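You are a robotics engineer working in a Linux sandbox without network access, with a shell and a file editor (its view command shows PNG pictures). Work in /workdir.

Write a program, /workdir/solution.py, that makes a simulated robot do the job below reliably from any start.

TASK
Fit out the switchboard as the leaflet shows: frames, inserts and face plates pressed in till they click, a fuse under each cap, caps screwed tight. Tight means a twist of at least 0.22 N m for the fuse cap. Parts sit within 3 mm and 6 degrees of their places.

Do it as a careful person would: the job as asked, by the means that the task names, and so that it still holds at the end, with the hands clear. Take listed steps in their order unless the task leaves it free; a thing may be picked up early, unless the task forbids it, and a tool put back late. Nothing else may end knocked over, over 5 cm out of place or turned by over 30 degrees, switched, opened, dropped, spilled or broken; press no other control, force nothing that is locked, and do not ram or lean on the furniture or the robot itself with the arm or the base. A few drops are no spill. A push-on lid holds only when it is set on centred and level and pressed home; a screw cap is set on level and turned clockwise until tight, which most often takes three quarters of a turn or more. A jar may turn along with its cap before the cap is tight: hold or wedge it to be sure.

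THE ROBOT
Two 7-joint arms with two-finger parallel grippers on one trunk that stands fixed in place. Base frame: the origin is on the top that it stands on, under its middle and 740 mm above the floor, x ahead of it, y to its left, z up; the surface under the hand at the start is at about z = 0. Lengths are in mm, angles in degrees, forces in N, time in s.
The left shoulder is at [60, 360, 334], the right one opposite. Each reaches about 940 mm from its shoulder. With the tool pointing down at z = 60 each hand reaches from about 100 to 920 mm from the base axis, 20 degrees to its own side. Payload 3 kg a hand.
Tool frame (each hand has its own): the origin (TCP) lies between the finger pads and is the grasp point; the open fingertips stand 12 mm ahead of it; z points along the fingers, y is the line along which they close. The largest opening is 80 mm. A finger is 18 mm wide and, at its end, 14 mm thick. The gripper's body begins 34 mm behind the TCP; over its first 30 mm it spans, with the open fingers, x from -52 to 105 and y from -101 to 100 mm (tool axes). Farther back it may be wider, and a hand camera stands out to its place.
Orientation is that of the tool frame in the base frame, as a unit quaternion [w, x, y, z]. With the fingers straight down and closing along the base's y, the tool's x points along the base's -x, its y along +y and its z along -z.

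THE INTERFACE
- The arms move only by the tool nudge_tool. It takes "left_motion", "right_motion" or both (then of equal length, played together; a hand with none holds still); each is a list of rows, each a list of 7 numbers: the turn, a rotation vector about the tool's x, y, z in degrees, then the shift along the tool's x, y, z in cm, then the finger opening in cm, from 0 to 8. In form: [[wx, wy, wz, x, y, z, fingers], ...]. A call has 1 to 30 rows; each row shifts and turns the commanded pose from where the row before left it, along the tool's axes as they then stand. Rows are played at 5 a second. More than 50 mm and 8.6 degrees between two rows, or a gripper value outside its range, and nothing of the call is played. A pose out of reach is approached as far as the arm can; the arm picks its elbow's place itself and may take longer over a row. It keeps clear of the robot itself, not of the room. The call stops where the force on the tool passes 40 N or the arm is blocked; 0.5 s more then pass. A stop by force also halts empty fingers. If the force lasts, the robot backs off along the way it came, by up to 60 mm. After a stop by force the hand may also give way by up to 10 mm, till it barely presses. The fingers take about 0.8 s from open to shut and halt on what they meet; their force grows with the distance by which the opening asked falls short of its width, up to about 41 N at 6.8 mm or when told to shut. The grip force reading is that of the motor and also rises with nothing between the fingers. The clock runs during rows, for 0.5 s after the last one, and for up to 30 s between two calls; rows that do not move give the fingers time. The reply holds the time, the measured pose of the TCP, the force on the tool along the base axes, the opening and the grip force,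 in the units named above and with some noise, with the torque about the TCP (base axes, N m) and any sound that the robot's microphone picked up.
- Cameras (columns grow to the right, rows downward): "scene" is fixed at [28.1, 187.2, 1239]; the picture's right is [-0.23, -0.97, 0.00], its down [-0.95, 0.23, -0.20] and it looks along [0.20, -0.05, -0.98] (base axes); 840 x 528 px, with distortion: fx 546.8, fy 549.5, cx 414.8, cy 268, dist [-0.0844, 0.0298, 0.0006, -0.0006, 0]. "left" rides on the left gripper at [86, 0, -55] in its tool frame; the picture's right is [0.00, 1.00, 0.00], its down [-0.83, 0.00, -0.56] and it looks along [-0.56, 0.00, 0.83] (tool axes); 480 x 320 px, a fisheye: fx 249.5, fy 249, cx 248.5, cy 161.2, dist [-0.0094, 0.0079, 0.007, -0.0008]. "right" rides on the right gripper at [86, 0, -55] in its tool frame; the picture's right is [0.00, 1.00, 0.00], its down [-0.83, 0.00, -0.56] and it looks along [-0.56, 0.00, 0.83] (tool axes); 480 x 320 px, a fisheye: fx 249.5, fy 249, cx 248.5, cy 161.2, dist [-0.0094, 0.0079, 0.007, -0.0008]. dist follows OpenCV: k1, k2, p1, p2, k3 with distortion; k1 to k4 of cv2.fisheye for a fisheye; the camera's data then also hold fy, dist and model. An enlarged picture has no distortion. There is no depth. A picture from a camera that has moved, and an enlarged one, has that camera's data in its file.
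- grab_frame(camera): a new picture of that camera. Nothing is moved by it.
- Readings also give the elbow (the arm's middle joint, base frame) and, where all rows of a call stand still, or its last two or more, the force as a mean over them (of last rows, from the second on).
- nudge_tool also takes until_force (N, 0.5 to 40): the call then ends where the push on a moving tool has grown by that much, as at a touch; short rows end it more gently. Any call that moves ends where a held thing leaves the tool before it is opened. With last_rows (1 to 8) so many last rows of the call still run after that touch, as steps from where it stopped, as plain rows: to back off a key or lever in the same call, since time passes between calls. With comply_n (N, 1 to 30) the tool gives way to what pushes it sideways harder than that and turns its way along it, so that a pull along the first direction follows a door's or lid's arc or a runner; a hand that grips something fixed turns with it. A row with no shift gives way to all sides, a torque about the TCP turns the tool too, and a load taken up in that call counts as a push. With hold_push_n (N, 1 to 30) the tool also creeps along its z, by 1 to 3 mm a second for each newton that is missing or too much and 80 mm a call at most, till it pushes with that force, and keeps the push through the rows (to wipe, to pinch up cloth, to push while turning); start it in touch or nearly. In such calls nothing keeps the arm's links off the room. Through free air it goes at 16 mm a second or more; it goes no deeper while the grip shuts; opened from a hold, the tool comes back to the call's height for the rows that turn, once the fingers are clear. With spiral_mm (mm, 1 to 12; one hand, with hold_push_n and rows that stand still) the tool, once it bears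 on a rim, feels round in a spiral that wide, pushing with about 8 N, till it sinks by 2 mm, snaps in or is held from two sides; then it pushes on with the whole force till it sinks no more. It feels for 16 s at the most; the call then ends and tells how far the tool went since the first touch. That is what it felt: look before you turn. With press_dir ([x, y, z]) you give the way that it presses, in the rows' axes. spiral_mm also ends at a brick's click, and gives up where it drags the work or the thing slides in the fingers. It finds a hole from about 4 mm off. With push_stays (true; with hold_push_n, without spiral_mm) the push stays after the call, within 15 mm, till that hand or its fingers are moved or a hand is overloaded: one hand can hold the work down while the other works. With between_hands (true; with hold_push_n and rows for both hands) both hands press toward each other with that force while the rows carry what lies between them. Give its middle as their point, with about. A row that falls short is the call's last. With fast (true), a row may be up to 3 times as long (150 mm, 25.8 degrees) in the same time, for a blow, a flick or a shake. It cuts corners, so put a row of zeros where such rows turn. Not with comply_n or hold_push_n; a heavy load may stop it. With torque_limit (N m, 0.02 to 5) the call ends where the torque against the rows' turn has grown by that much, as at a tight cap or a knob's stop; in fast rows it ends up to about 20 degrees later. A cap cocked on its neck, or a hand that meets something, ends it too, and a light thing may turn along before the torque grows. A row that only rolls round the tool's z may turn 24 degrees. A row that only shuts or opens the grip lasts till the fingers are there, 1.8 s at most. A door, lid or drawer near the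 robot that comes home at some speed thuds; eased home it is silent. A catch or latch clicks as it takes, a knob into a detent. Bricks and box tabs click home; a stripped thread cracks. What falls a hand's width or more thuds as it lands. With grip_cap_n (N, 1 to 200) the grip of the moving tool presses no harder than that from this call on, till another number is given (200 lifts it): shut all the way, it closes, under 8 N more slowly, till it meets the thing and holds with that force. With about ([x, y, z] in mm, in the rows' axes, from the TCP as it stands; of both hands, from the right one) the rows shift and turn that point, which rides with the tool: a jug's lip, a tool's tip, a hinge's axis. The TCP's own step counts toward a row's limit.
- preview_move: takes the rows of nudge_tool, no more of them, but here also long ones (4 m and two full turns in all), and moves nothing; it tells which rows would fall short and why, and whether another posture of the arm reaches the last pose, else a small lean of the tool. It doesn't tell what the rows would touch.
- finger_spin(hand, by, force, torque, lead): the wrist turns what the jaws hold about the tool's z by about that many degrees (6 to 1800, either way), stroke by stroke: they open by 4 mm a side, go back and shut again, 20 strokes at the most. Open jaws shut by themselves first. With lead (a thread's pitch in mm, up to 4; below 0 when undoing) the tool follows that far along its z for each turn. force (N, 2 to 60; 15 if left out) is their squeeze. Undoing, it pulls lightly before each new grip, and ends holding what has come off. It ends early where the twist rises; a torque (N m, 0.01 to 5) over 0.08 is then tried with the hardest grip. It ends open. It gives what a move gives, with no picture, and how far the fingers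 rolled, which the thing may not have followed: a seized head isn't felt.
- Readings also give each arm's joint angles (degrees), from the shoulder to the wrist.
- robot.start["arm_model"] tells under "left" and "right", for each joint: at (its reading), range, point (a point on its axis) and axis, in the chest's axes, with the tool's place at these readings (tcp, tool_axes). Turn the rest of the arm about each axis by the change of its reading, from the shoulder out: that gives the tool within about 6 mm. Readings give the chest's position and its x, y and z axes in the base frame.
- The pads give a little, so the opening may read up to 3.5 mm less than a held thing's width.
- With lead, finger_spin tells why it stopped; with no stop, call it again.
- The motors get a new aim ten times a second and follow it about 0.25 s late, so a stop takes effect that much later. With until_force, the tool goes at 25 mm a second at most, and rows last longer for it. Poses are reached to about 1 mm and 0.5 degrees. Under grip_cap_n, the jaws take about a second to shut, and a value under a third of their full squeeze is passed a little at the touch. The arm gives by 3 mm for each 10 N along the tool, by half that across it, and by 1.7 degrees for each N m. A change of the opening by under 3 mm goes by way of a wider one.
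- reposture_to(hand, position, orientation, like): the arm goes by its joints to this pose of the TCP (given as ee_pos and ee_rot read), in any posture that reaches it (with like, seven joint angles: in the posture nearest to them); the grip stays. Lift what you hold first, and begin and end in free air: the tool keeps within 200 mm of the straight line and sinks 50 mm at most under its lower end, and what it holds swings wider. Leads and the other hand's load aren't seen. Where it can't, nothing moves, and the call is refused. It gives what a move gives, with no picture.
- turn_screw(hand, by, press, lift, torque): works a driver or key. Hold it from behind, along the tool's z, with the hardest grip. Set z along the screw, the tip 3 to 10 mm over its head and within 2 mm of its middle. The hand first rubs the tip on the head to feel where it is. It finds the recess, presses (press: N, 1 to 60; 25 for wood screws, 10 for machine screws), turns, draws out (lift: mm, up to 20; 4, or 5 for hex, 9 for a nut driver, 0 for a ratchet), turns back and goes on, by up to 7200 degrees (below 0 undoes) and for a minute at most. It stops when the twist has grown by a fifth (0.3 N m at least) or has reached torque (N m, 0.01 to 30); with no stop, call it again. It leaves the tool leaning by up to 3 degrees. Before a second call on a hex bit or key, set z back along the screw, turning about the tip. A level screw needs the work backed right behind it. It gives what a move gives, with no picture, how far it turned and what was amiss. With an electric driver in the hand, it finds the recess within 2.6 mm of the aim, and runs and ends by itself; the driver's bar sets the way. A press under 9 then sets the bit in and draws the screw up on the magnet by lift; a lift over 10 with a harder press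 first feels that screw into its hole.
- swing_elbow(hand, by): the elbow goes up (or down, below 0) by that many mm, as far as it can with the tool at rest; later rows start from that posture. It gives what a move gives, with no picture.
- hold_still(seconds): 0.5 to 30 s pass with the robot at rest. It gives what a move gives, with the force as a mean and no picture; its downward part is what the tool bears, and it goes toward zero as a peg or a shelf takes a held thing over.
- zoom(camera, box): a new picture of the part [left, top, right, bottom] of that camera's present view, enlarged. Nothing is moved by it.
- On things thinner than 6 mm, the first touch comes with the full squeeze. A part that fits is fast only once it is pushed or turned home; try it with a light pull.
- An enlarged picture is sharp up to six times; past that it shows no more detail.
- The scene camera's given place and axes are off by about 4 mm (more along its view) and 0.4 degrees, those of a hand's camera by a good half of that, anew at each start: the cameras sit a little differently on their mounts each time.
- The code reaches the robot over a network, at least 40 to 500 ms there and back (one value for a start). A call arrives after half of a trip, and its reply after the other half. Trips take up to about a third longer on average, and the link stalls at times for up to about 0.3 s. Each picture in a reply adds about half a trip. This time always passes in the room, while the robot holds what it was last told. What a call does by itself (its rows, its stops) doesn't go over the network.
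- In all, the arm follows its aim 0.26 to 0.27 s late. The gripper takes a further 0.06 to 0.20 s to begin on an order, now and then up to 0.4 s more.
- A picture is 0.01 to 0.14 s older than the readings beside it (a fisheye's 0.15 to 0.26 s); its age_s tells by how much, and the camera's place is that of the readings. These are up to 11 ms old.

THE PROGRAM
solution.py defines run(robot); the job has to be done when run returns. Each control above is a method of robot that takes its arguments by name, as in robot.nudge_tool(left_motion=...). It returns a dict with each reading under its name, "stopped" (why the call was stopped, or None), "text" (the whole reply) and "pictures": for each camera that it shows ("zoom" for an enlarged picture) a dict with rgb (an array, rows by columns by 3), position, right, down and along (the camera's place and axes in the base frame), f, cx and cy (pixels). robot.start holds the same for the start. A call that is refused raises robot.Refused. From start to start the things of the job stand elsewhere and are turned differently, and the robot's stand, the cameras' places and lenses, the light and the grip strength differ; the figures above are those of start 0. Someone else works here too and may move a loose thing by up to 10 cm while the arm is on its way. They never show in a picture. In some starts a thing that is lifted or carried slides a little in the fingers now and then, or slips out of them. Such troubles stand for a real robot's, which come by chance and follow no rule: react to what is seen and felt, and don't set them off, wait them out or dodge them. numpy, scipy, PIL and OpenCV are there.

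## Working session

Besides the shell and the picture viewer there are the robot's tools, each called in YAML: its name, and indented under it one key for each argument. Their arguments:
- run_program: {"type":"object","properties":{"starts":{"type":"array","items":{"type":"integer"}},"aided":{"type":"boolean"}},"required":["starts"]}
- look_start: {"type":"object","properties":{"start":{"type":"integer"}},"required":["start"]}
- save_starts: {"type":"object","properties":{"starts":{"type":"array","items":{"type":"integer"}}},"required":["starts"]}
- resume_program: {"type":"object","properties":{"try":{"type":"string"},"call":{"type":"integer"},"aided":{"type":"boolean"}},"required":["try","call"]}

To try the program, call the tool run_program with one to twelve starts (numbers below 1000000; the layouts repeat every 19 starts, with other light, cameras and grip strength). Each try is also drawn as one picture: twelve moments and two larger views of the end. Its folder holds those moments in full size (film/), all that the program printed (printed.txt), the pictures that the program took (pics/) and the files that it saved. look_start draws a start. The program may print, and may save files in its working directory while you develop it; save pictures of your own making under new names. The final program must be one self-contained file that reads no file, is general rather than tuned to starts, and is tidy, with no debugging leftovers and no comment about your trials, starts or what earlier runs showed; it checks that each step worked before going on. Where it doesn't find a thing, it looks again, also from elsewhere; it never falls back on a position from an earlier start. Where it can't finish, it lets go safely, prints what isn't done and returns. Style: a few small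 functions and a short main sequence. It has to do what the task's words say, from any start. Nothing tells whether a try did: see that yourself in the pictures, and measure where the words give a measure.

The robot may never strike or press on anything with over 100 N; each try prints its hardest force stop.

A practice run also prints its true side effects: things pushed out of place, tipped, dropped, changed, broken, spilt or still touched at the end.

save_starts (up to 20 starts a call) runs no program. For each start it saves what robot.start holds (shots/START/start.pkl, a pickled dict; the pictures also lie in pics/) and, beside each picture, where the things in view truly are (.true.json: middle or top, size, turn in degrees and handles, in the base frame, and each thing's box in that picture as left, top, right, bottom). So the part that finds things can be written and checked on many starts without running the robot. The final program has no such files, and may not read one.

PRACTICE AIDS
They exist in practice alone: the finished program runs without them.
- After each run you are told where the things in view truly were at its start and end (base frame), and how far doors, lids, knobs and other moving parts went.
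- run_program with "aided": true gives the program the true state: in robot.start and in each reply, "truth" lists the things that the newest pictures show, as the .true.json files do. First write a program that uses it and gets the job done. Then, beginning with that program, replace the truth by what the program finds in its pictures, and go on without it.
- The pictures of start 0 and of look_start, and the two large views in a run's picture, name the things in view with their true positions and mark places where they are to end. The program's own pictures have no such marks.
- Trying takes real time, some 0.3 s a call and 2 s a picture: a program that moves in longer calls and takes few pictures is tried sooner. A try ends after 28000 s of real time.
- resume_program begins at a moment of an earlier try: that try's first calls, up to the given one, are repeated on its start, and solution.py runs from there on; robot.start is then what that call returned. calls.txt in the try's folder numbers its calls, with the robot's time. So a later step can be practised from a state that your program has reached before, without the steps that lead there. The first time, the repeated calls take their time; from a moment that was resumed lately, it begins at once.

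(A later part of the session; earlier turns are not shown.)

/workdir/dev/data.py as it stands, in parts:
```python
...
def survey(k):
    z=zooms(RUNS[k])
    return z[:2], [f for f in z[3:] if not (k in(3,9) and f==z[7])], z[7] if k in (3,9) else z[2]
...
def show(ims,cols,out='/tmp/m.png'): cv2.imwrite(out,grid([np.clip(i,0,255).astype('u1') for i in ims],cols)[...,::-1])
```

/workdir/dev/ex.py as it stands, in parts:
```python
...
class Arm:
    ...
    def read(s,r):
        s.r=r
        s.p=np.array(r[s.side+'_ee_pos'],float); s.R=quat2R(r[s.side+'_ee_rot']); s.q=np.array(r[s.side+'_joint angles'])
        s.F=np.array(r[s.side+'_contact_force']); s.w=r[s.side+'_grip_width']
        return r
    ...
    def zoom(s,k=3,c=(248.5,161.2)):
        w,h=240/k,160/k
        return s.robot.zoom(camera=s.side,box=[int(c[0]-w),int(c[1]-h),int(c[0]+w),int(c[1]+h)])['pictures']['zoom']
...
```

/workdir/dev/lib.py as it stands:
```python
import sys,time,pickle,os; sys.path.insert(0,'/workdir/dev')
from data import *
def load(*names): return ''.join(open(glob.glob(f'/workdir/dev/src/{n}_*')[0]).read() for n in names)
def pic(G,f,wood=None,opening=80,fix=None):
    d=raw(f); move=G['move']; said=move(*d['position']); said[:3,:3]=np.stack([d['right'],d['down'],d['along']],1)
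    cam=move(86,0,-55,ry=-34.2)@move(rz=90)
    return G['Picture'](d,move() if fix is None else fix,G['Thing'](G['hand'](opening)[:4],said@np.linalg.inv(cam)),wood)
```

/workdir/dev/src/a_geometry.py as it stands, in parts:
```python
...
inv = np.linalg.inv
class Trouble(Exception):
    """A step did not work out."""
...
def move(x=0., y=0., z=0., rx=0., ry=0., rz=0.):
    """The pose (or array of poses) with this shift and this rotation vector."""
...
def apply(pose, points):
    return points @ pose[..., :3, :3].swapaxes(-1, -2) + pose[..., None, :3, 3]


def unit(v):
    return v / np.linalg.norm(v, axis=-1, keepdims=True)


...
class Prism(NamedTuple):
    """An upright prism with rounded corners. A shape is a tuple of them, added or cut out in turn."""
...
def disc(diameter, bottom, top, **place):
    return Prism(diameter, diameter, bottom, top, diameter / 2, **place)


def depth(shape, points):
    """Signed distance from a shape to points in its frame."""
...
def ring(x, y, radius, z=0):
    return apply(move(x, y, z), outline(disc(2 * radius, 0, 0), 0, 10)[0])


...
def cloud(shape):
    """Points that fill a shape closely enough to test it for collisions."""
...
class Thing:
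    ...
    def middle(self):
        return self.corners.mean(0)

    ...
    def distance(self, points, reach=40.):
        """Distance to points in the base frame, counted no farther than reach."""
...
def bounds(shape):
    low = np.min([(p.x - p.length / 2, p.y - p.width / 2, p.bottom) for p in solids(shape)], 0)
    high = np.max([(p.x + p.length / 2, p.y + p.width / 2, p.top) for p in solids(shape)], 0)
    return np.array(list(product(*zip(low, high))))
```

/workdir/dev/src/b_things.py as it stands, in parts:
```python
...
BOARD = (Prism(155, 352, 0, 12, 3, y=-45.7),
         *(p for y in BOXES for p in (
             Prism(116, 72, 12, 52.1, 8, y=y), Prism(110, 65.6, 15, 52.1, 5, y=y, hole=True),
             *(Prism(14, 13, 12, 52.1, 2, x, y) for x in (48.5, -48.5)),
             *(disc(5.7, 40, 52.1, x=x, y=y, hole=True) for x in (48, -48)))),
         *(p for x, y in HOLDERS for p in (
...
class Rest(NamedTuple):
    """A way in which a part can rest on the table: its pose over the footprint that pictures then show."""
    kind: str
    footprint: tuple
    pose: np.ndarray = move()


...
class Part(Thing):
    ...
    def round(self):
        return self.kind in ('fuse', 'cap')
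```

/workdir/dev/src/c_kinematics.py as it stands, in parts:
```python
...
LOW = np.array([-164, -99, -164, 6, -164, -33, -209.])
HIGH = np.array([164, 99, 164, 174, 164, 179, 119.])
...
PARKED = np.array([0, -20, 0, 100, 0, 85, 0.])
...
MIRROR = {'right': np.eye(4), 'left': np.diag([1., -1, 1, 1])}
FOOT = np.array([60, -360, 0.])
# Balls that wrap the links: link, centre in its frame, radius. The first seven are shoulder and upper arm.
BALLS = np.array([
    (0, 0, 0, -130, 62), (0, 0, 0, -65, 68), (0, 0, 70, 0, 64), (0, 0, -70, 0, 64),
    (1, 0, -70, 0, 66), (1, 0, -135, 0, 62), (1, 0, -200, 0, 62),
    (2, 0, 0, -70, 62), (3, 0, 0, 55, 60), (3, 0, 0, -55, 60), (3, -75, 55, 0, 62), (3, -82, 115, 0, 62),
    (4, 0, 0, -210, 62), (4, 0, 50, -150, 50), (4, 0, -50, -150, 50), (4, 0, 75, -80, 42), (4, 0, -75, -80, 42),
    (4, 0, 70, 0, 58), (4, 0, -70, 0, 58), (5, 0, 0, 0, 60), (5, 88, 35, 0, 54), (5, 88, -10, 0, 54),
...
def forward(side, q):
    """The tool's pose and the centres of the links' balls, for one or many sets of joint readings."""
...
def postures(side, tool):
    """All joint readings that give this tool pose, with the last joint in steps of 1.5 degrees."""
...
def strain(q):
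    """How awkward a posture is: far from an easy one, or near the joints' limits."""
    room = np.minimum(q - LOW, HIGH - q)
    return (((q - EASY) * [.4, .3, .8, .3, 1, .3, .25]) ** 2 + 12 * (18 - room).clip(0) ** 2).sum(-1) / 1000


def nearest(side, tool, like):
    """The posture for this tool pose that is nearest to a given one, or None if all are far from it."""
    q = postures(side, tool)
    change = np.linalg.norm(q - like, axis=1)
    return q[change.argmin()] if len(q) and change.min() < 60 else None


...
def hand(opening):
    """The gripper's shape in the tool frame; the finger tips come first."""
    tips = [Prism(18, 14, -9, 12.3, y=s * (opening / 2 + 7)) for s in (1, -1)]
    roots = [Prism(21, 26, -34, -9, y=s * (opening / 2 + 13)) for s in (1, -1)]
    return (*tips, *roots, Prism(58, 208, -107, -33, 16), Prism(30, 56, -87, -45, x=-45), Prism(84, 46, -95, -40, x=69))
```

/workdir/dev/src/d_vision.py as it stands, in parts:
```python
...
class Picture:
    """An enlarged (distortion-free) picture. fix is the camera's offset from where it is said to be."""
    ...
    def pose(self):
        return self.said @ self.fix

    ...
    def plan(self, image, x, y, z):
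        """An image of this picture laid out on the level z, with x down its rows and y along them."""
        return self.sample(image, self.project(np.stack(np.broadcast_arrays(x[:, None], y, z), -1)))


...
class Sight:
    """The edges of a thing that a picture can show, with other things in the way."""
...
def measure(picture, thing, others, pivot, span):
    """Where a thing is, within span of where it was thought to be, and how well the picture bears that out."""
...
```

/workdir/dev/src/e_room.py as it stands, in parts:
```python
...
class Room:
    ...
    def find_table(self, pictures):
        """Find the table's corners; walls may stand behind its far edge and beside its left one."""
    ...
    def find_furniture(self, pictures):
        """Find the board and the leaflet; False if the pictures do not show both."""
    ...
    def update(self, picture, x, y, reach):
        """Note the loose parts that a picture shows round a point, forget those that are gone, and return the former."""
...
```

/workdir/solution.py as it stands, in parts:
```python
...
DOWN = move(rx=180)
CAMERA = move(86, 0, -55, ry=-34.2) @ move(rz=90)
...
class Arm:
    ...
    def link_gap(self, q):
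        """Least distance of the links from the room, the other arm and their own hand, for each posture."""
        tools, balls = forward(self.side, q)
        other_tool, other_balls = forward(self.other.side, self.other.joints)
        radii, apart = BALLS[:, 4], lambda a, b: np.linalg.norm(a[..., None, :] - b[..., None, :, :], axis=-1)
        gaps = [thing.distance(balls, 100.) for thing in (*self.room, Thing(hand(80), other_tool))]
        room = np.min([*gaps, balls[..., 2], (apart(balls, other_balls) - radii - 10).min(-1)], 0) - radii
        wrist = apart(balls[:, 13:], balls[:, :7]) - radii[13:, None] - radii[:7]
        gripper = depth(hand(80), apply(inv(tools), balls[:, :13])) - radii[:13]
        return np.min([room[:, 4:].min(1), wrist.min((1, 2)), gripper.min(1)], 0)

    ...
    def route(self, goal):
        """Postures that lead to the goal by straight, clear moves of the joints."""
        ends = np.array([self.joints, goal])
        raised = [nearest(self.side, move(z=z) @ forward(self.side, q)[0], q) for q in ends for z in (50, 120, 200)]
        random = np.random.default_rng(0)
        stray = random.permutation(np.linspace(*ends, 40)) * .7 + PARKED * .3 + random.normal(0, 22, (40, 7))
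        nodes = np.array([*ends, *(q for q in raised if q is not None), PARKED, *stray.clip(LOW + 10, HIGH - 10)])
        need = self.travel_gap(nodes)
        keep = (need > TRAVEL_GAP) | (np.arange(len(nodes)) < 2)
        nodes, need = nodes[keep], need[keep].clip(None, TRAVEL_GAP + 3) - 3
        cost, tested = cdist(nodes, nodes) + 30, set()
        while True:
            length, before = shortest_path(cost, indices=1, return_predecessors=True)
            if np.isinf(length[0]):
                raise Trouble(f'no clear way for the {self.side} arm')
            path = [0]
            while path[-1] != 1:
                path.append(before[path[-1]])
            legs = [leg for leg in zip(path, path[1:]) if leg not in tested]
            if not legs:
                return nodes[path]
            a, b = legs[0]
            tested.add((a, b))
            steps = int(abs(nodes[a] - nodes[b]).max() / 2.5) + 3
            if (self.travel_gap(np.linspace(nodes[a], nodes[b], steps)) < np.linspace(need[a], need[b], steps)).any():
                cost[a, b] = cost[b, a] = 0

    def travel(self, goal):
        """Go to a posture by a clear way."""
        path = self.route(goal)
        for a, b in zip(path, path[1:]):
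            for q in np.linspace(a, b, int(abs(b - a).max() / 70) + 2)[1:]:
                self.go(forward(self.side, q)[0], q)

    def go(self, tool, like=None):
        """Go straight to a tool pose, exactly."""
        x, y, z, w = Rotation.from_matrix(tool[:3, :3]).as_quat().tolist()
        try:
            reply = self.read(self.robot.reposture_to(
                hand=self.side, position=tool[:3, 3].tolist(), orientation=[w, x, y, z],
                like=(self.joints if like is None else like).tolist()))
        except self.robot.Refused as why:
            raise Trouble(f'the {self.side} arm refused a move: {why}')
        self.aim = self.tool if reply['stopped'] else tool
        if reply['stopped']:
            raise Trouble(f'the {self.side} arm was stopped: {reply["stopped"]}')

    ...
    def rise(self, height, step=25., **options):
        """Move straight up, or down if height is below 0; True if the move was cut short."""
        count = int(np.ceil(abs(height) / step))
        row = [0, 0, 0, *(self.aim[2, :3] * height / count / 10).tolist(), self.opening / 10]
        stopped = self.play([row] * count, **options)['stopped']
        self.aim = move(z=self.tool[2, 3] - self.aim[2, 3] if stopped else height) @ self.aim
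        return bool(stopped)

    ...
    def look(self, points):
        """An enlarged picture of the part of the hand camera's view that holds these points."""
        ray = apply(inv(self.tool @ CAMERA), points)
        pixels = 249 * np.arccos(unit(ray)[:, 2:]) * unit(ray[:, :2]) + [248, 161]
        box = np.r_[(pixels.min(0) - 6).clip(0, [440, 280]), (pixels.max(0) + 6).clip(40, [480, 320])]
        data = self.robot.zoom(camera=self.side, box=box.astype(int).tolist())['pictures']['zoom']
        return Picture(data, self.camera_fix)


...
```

View /tmp/m.png

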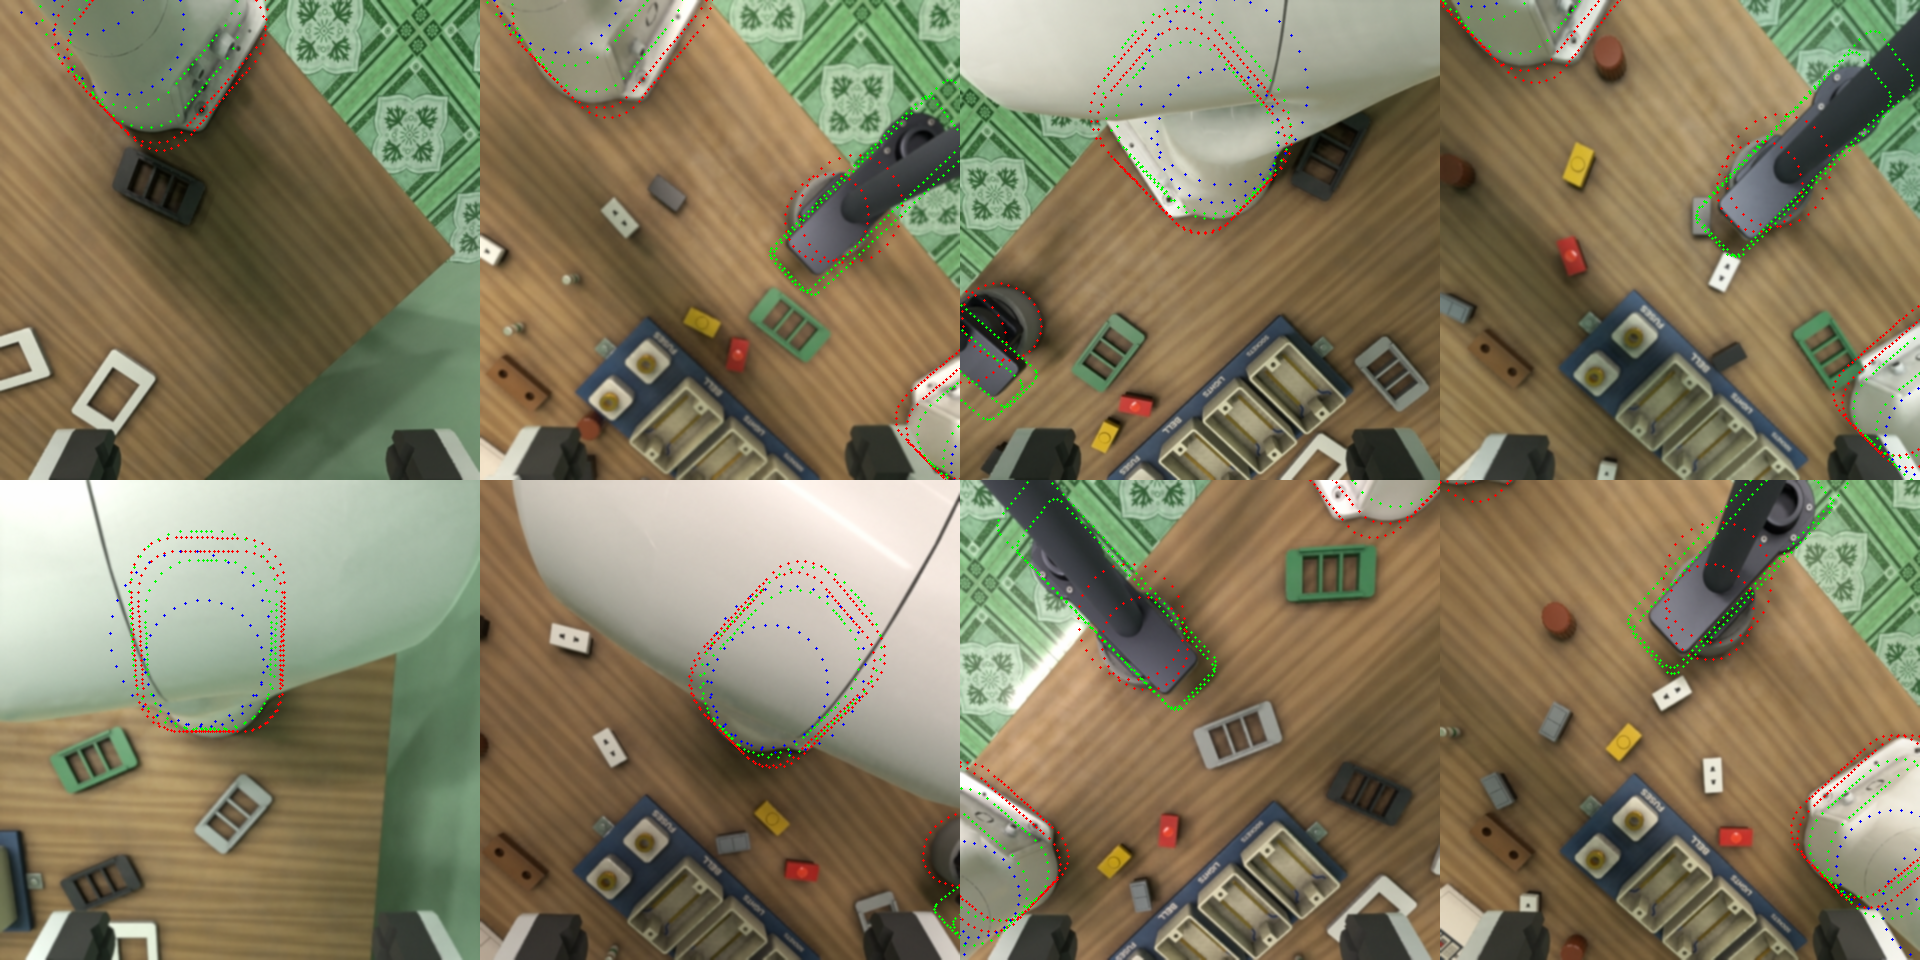

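```bash
cd /workdir; cat > /tmp/v.py <<'E'
from lib import *
exec(load(*'abcde'))
ims=[]
x=np.arange(140,-140,-1.); y=np.arange(110,-110,-1.)
P=[]
for k,i in ((2,3),(2,7),(12,3),(9,7),(3,3),(0,3),(4,7),(17,7)):
    ov,tiles,leaf=survey(k); P.append(pic(globals(),tiles[i],np.array([.3,.4])))
print([p.pose[:3,3].round() for p in P])
for z in (0,100,125,150):
    for p in P:
        im=p.plan(p.rgb,x,y,z)*1.3
        for t in range(-100,141,50): im[140-t,::3]=(255,255,0) if t==0 else (255,0,0)
        for t in range(-100,101,50): im[::3,110-t]=(255,255,0) if t==0 else (255,0,0)
        ims.append(im)
show(ims,8)
E
dev/py /tmp/v.py
```

```text
[array([130., -67., 490.]), array([131., 265., 489.]), array([130., -13., 490.]), array([130., -27., 489.]), array([130.,  80., 490.]), array([131., -63., 490.]), array([129.,  69., 490.]), array([131.,  63., 489.])]
```

View /tmp/m.png

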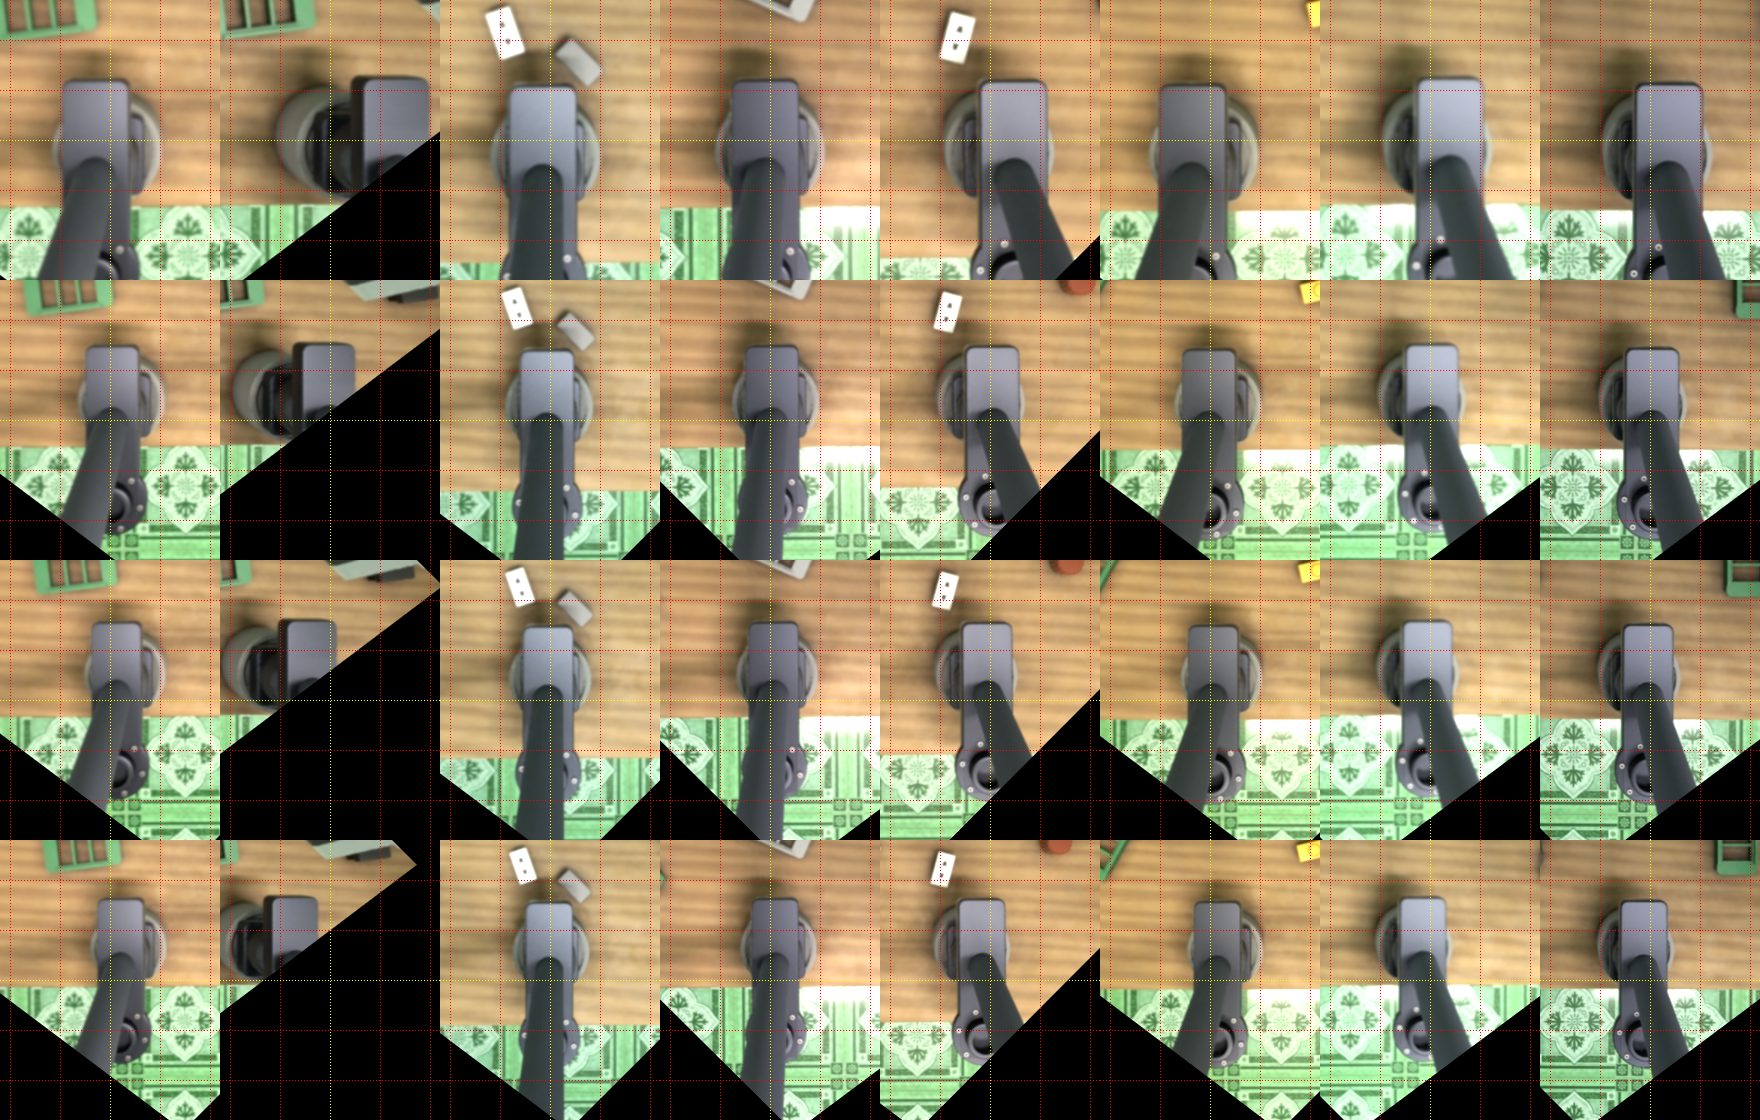

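```bash
cd /workdir; python - <<'E'
p='dev/src/b_things.py'; s=open(p).read()
a=s.index("MAST = "); b=s.index("WALL = ")
s=s[:a]+'''MAST = (disc(112, 0, 70, x=-6), Prism(205, 58, 55, 104, 8, x=-25), Prism(80, 60, 104, 800, 30, x=-22),
        Prism(220, 220, 800, 1000, 30, x=-100))
ARM_FOOT = (Prism(222, 192, 0, 25, 60, x=-38), Prism(200, 150, 25, 100, 65, x=-30), disc(126, 100, 190))
'''+s[b:]
open(p,'w').write(s)
p='dev/src/c_kinematics.py'; s=open(p).read()
s=s.replace("FOOT = np.array([60, -360, 0.])\n","FOOT = np.array([60, -360, 0.])\nTIP = 12.3\nDOWN = move(rx=180)\nCAMERA = move(86, 0, -55, ry=-34.2) @ move(rz=90)\n")
s=s.replace("Prism(18, 14, -9, 12.3,","Prism(18, 14, -9, TIP,")
open(p,'w').write(s)
E
cat > dev/src/f_arm.py <<'E'
# ---------------------------------------------------------------- moving an arm

TRAVEL_GAP = 14


class Arm:
    """One arm with its gripper and camera. While it works, the other one is parked."""

    def __init__(self, robot, side, room):
        self.robot, self.side, self.room, self.other = robot, side, room, None
        self.opening, self.load, self.camera_fix, self.wood, self.heard = 80., None, move(), None, ''
        self.read(robot.start)
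        self.aim = self.tool

    def read(self, reply):
        w, x, y, z = reply[self.side + '_ee_rot']
        self.tool = move(*reply[self.side + '_ee_pos'], *Rotation.from_quat([x, y, z, w]).as_rotvec(degrees=True))
        self.joints = np.array(reply[self.side + '_joint angles'])
        self.width = reply[self.side + '_grip_width']
        self.heard += ''.join(line for line in reply['text'].splitlines() if 'heard' in line)
        return reply

    @property
    def parked(self):
        return abs(self.joints - PARKED).max() < 15

    def neighbour(self):
        """The other arm's hand and balls, as they will stand when this arm moves."""
        tool, balls = forward(self.other.side, PARKED if self.parked else self.other.joints)
        return Thing(hand(80), tool), balls

    def hand_gap(self, tools):
        """Least distance of the hand and its load from all else, at each of these tool poses."""
        points = cloud(hand(round(self.opening)))
        points = apply(tools, points if self.load is None else np.vstack([points, self.load.points]))
        other_hand, other_balls = self.neighbour()
        gaps = [thing.distance(points) for thing in (*self.room.fixed, *self.room.fitted, other_hand)]
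        gaps.append((cdist(points.reshape(-1, 3), other_balls) - BALLS[:, 4] - 10).min(1).reshape(gaps[0].shape))
        return np.min([*gaps, points[..., 2] - self.room.floor], (0, -1))

    def link_gap(self, q):
        """Least distance of the links from the room, the other arm and their own hand, for each posture."""
        tools, balls = forward(self.side, q)
        other_hand, other_balls = self.neighbour()
        radii, apart = BALLS[:, 4], lambda a, b: np.linalg.norm(a[..., None, :] - b[..., None, :, :], axis=-1)
        gaps = [thing.distance(balls, 100.) for thing in (*self.room.fixed, other_hand)]
        room = np.min([*gaps, balls[..., 2] - 36, (apart(balls, other_balls) - radii - 10).min(-1)], 0) - radii
        wrist = apart(balls[:, 13:], balls[:, :7]) - radii[13:, None] - radii[:7]
        gripper = depth(hand(80), apply(inv(tools), balls[:, :13])) - radii[:13]
        return np.min([room[:, 4:].min(1), wrist.min((1, 2)), gripper.min(1)], 0)

    def reach(self, first, *later):
        """The easiest clear posture for a tool pose from which the later ones are reached too, as (cost, posture)."""
        q = postures(self.side, first)
        if len(q):
            gap = self.link_gap(q)
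            cost = strain(q) + (30 - gap).clip(0) * .3 + np.linalg.norm(q - self.joints, axis=1) / 150
            for k in [k for k in np.argsort(cost) if gap[k] > 4][:24:4]:
                chain = [nearest(self.side, tool, q[k]) for tool in later]
                if all(c is not None and self.link_gap(c[None])[0] > 4 for c in chain):
                    return cost[k] + sum(strain(c) - strain(q[k]) for c in chain) / 2 + 2 * self.parked, q[k]
        return np.inf, None

    def travel_gap(self, q):
        return np.minimum(self.link_gap(q), self.hand_gap(forward(self.side, q)[0]))

    def route(self, goal):
        """Postures that lead to the goal by straight, clear moves of the joints."""
        ends = np.array([self.joints, goal])
        raised = [nearest(self.side, move(x, 0, z) @ forward(self.side, q)[0], q)
                  for q in ends for x, z in ((0, 50), (0, 120), (0, 200), (60, 20), (100, 100))]
        random = np.random.default_rng(0)
        stray = random.permutation(np.linspace(*ends, 40)) * .7 + PARKED * .3 + random.normal(0, 22, (40, 7))
        nodes = np.array([*ends, *(q for q in raised if q is not None), PARKED, *stray.clip(LOW + 10, HIGH - 10)])
        need = self.travel_gap(nodes)
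        keep = (need > TRAVEL_GAP) | (np.arange(len(nodes)) < 2)
        nodes, need = nodes[keep], need[keep].clip(None, TRAVEL_GAP + 3) - 3
        cost, tested = cdist(nodes, nodes) + 30, set()
        while True:
            length, before = shortest_path(cost, indices=1, return_predecessors=True)
            if np.isinf(length[0]):
                raise Trouble(f'no clear way for the {self.side} arm')
            path = [0]
            while path[-1] != 1:
                path.append(before[path[-1]])
            legs = [leg for leg in zip(path, path[1:]) if leg not in tested]
            if not legs:
                return nodes[path]
            a, b = legs[0]
            tested.add((a, b))
            steps = int(abs(nodes[a] - nodes[b]).max() / 2.5) + 3
            if (self.travel_gap(np.linspace(nodes[a], nodes[b], steps)) < np.linspace(need[a], need[b], steps)).any():
                cost[a, b] = cost[b, a] = 0

    def travel(self, goal):
        """Go to a posture by a clear way."""
        if self.parked:
            self.other.park()
        path = self.route(goal)
        for a, b in zip(path, path[1:]):
            for q in np.linspace(a, b, int(abs(b - a).max() / 70) + 2)[1:]:
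                self.go(forward(self.side, q)[0], q)

    def park(self):
        if not self.parked:
            self.travel(PARKED)

    def go(self, tool, like=None):
        """Go straight to a tool pose, exactly."""
        x, y, z, w = Rotation.from_matrix(tool[:3, :3]).as_quat().tolist()
        try:
            stopped = self.read(self.robot.reposture_to(
                hand=self.side, position=tool[:3, 3].tolist(), orientation=[w, x, y, z],
                like=(self.joints if like is None else like).tolist()))['stopped']
        except self.robot.Refused as why:
            raise Trouble(f'the {self.side} arm refused a move: {why}')
        self.aim = self.tool if stopped else tool
        if stopped:
            raise Trouble(f'the {self.side} arm was stopped: {stopped}')

    def play(self, rows, **options):
        return self.read(self.robot.nudge_tool(**{self.side + '_motion': rows}, **options))

    def rise(self, height, step=20., **options):
        """Move straight up, or down if height is below 0; True if the move was cut short."""
        count = int(np.clip(np.ceil(abs(height) / step), 1, 30))
        row = [0, 0, 0, *(self.aim[2, :3] * height / count / 10).tolist(), self.opening / 10]
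        stopped = self.play([row] * count, **options)['stopped']
        self.aim = move(z=self.tool[2, 3] - self.aim[2, 3] if stopped else height) @ self.aim
        return bool(stopped)

    def lower(self, level, force, step=1.):
        """Move down until the TCP is at this level or the hand meets this force; how far above the level it ends."""
        self.rise(level - self.aim[2, 3], step, until_force=force)
        return self.tool[2, 3] - level

    def still(self, count=1):
        return [[0, 0, 0, 0, 0, 0, self.opening / 10]] * count

    def grip(self, opening):
        opening = float(np.clip(opening, 0, 80))
        if opening != self.opening:
            self.opening = opening
            self.play(self.still())

    def look(self, points):
        """An enlarged picture of the part of the hand camera's view that holds these points."""
        ray = apply(inv(self.tool @ CAMERA), points)
        pixels = 249 * np.arccos(unit(ray)[:, 2:]) * unit(ray[:, :2]) + [248, 161]
        box = np.r_[(pixels.min(0) - 6).clip(0, [440, 280]), (pixels.max(0) + 6).clip(40, [480, 320])]
        data = self.robot.zoom(camera=self.side, box=box.astype(int).tolist())['pictures']['zoom']
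        return Picture(data, self.camera_fix, Thing(hand(round(self.width))[:4], self.tool), self.wood)


E
cat > dev/src/g_looking.py <<'E'
# ---------------------------------------------------------------- looking round

def viewpoints(arm, x, y, height):
    """Postures from which the camera looks down on a point of the table, as (cost, posture)."""
    for lean, side in ((0, 0), *product((14, 28), range(0, 360, 60))):
        aside = move(x, y, rz=side) @ move(ry=lean) @ move(z=height, rz=-side)
        rays = np.linspace(np.vstack([ring(x, y, 30), ring(x, y, height / 3)]), aside[:3, 3], 20)
        for heading in range(0, 360, 60):
            tool = aside @ move(rz=heading) @ DOWN @ move(ry=22) @ move(*-CAMERA[:3, 3])
            yield lean / 4, tool, rays


def look_down(arms, x, y, height, radius):
    """A picture of the table round a point, taken with the least effort and the least in the way; or None."""
    best = np.inf, None, None
    for arm in arms:
        for cost, tool, rays in viewpoints(arm, x, y, height):
            if cost + 2 < best[0] and arm.hand_gap(tool) > 20:
                effort, q = arm.reach(tool)
                if cost + effort < best[0]:
                    balls = np.vstack([forward(arm.side, q)[1][:13], arm.neighbour()[1][:13]])
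                    gaps = [thing.distance(rays) for thing in arm.room.fixed if thing is not arm.room.board]
                    gaps.append(cdist(rays.reshape(-1, 3), balls).min(1).reshape(gaps[0].shape) - 66)
                    best = min(best, (cost + effort + 25 * (np.min(gaps, (0, 1)) < 0).mean(), arm, q), key=lambda b: b[0])
    _, arm, q = best
    if arm is None:
        return None
    arm.travel(q)
    return arm.look(ring(x, y, radius))


def calibrate(arm, board):
    """Learn how the camera sits on the hand, and just where the board is, from looks at it from all sides."""
    sights, seen = [], []
    for heading, y in ((20, -60), (90, 40), (160, 60), (225, -20), (290, -60)):
        tool = board.pose @ move(0, y, 170, rz=heading) @ DOWN
        q = arm.reach(tool)[1]
        if q is not None and arm.hand_gap(tool) > 20:
            arm.travel(q)
            picture = arm.look(ring(*tool[:2, 3], 110, 50))
            pose, support = measure(picture, board, (), board.pose @ move(0, y, 50), (8, 8, 6, .5, .5, 1))
            if support > .45:
                sights.append(Sight(picture, Thing(BOARD, pose)))
                seen.append(pose)
    if len(seen) < 3:
        raise Trouble(f'the {arm.side} camera cannot make out the board')

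    def misses(x):
        placed = board.pose @ move(x[6], x[7], rz=x[8])
        return np.concatenate([x / [4, 4, 4, .4, .4, .4, 9, 9, 1] * .2] + [
            (s.pixels(s.picture.said @ inv(move(*x[:6])) @ inv(s.picture.said) @ placed) - s.pixels(pose)).ravel()
            / s.scale / np.sqrt(len(s.points) / 4) for s, pose in zip(sights, seen)])

    x = least_squares(misses, np.zeros(9), diff_step=None).x
    arm.camera_fix, board.pose = move(*x[:6]), board.pose @ move(x[6], x[7], rz=x[8])


def survey(arms, room):
    """Find the table, the board, the leaflet and the loose parts."""
    for arm in arms:
        arm.rise(100)
    for arm in arms:
        arm.park()
    overviews = [arm.look(ring(350, arm.tool[1, 3] * .6, 800)) for arm in arms]
    room.find_table(overviews)
    columns, views = np.linspace(*room.table[:, 1] + [200, -200], 4), []
    for arm, overview, (outer, inner) in zip(arms, overviews, (columns[:1:-1], columns[:2])):
        arm.wood = overview.wood
        for x, y in ((130, outer), (500, outer), (500, inner), (130, inner)):
            if picture := look_down([arm], x, y, 490, 260):
                views.append((arm, picture, x, y))
    for x, y in product((320, 650), np.linspace(columns[0], columns[-1], 3)):
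        if room.find_furniture([view[1] for view in views]):
            break
        if picture := look_down(arms, x, y, 520, 300):
            views.append((arms[arms[0].parked], picture, x, y))
    else:
        raise Trouble('the board and the leaflet are not to be seen')
    for arm in arms[::-1]:
        calibrate(arm, room.board)
    for arm, picture, x, y in views:
        picture.fix = arm.camera_fix
        room.update(picture, x, y, 270)


def find(arms, room, name, cost):
    """A loose part of this name, freshly seen from above; of several, that of the least cost."""
    places = [np.array(p) for p in product((0, 220, 440, 660), np.linspace(*room.table[:, 1] + [130, -130], 6))]
    for _ in range(len(places)):
        known = min((p for p in room.loose if p.name == name), key=cost, default=None)
        if known:
            (x, y), height = known.middle[:2], 350
            room.trail.append(known.middle[:2])
        else:
            places.sort(key=lambda place: -cdist([place], room.trail[-3:] or [FOOT[:2] * [1, -1]]).min())
            (x, y), height = places.pop(), 420
        picture = look_down(arms, x, y, height, height / 2)
        seen = room.update(picture, x, y, height / 2) if picture else []
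        if known in room.loose:
            room.loose.remove(known)
        seen = [p for p in seen if p.name == name and np.linalg.norm(p.middle[:2] - [x, y]) < 40]
        if seen:
            return min(seen, key=cost)
    raise Trouble(f'no {name} is to be seen')


E
cat > dev/src/h_handling.py <<'E'
# ---------------------------------------------------------------- taking parts and setting them down

HOVER = 55
# For each kind: the width between the fingers and the pose of their tips on the part. It is fitted with the first.
GRIPS = {'frame': ((56, move(z=8.7)), (19, move(44.4, 0, 4, rz=90))),
         'insert': ((45, move(z=19.5)), (23.3, move(z=15, rz=90))),
         'plate': ((74, move(z=5.3)), (23.4, move(48.3, 0, 3, rz=90)), (14, move(0, 30, 3))),
         'fuse': ((12, move(z=24)), (36, move(z=18, rx=90))),
         'cap': ((34, move(z=12)),)}


class Grasp(NamedTuple):
    cost: float
    tool: np.ndarray
    width: float
    ready: bool
    opening: float = 80.
    arm: Arm = None
    posture: np.ndarray = None


def turns(part):
    """The turns that leave a part as it is."""
    return range(0, 360, 15 if part.round else 180)


def grasps(part):
    """Ways to take a part, the cheapest first. One that is not ready means setting it down and taking it again."""
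    found = []
    for k, (width, tips) in enumerate(GRIPS[part.kind]):
        turn, flip, slide, tilt = np.array(list(product(turns(part), (0, 180), (0, -4, 4), range(-60, 61, 15)))).T
        local = move(rz=turn) @ tips @ DOWN @ move(rz=flip) @ move(slide, ry=tilt) @ move(z=-TIP)
        tools = part.pose @ local
        tools[:, 2, 3] += (2.3 - apply(tools, bounds(hand(width)[:2]))[..., 2].min(1)).clip(0)
        ready = (k == 0) & (tilt == 0) & (slide == 0)
        lean = np.degrees(np.arccos(-tools[:, 2, 2].clip(-1, 1)))
        cost = 12 * ~ready + 12 * (local[:, 2, 2] > -.49) + k + (lean + abs(tilt)) / 12 + abs(slide) / 4
        usable = (abs(tools[:, 2, 1]) < .05) & (lean < 61) & ((flip == 0) | (k > 0))
        found += [Grasp(cost[i], tools[i], width, ready[i]) for i in np.flatnonzero(usable)]
    return sorted(found, key=lambda grasp: grasp.cost)


def plan_grasp(arms, room, part, seat):
    """The best way for either arm to take a part that is bound for a seat, or None."""
    best, held = Grasp(np.inf, None, 0, False), replace(part, pose=inv(GRIPS[part.kind][0][1] @ DOWN @ move(z=-TIP)))
    delivery = [min(plan_delivery(arm, held, seat)[0], 25) for arm in arms]
    for grasp in grasps(part):
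        if grasp.cost + min(delivery) + 2 > best.cost:
            break
        openings = sorted({min(80, round(grasp.width + spare)) for spare in (6, 12)})
        gap, opening = max((room.gap(Thing(hand(opening), grasp.tool)), opening) for opening in openings)
        hover = move(z=HOVER) @ grasp.tool
        if gap > 1.2 and room.gap(Thing(hand(opening), hover)) > 6:
            for arm, onward in zip(arms, delivery):
                effort, posture = arm.reach(hover, grasp.tool)
                cost = grasp.cost + effort + 2 * max(3 - gap, 0) + (onward if grasp.ready else min(delivery))
                if cost < best.cost:
                    best = grasp._replace(cost=cost, opening=opening, arm=arm, posture=posture)
    return best if best.arm else None


def plan_delivery(arm, load, target, headings=None):
    """How an arm best brings a load to a pose, as (cost, posture above it, the pose turned to suit)."""
    best = np.inf, None, None
    for heading in headings or turns(load)[::2 if load.round else 1]:
        pose = target @ move(rz=heading)
        tool = pose @ inv(load.pose)
        if arm.room.gap(Thing(hand(round(2 * bounds(load.shape)[-1, 1])), move(z=8) @ tool)) > 2:
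            best = min(best, (*arm.reach(move(z=45) @ tool, tool), pose), key=lambda b: b[0])
    return best


E
cat /tmp/t.out
```

```text
0 [0. 0. 0.] [-0.1 -0.1  0.2] [-2. -6. -2.] frame: *66 64 *54 insert: *85 *81 *79 *78 *70 *69 *66 *61 *61 plate: *80 *72 *69 fuse: *54 *48 cap: 62 55 stand: 49 MISS [] [122.  23.]
1 [0. 5. 0.] [-0.2 -0.2 -0. ] [ 2. -2.  0.] frame: *72 *65 *53 insert: *82 *78 *73 72 *71 *69 *68 65 *63 plate: *86 *82 *74 fuse: *65 42 *42 cap: 68 *59 stand: 58 MISS [] [23. 13.]
```

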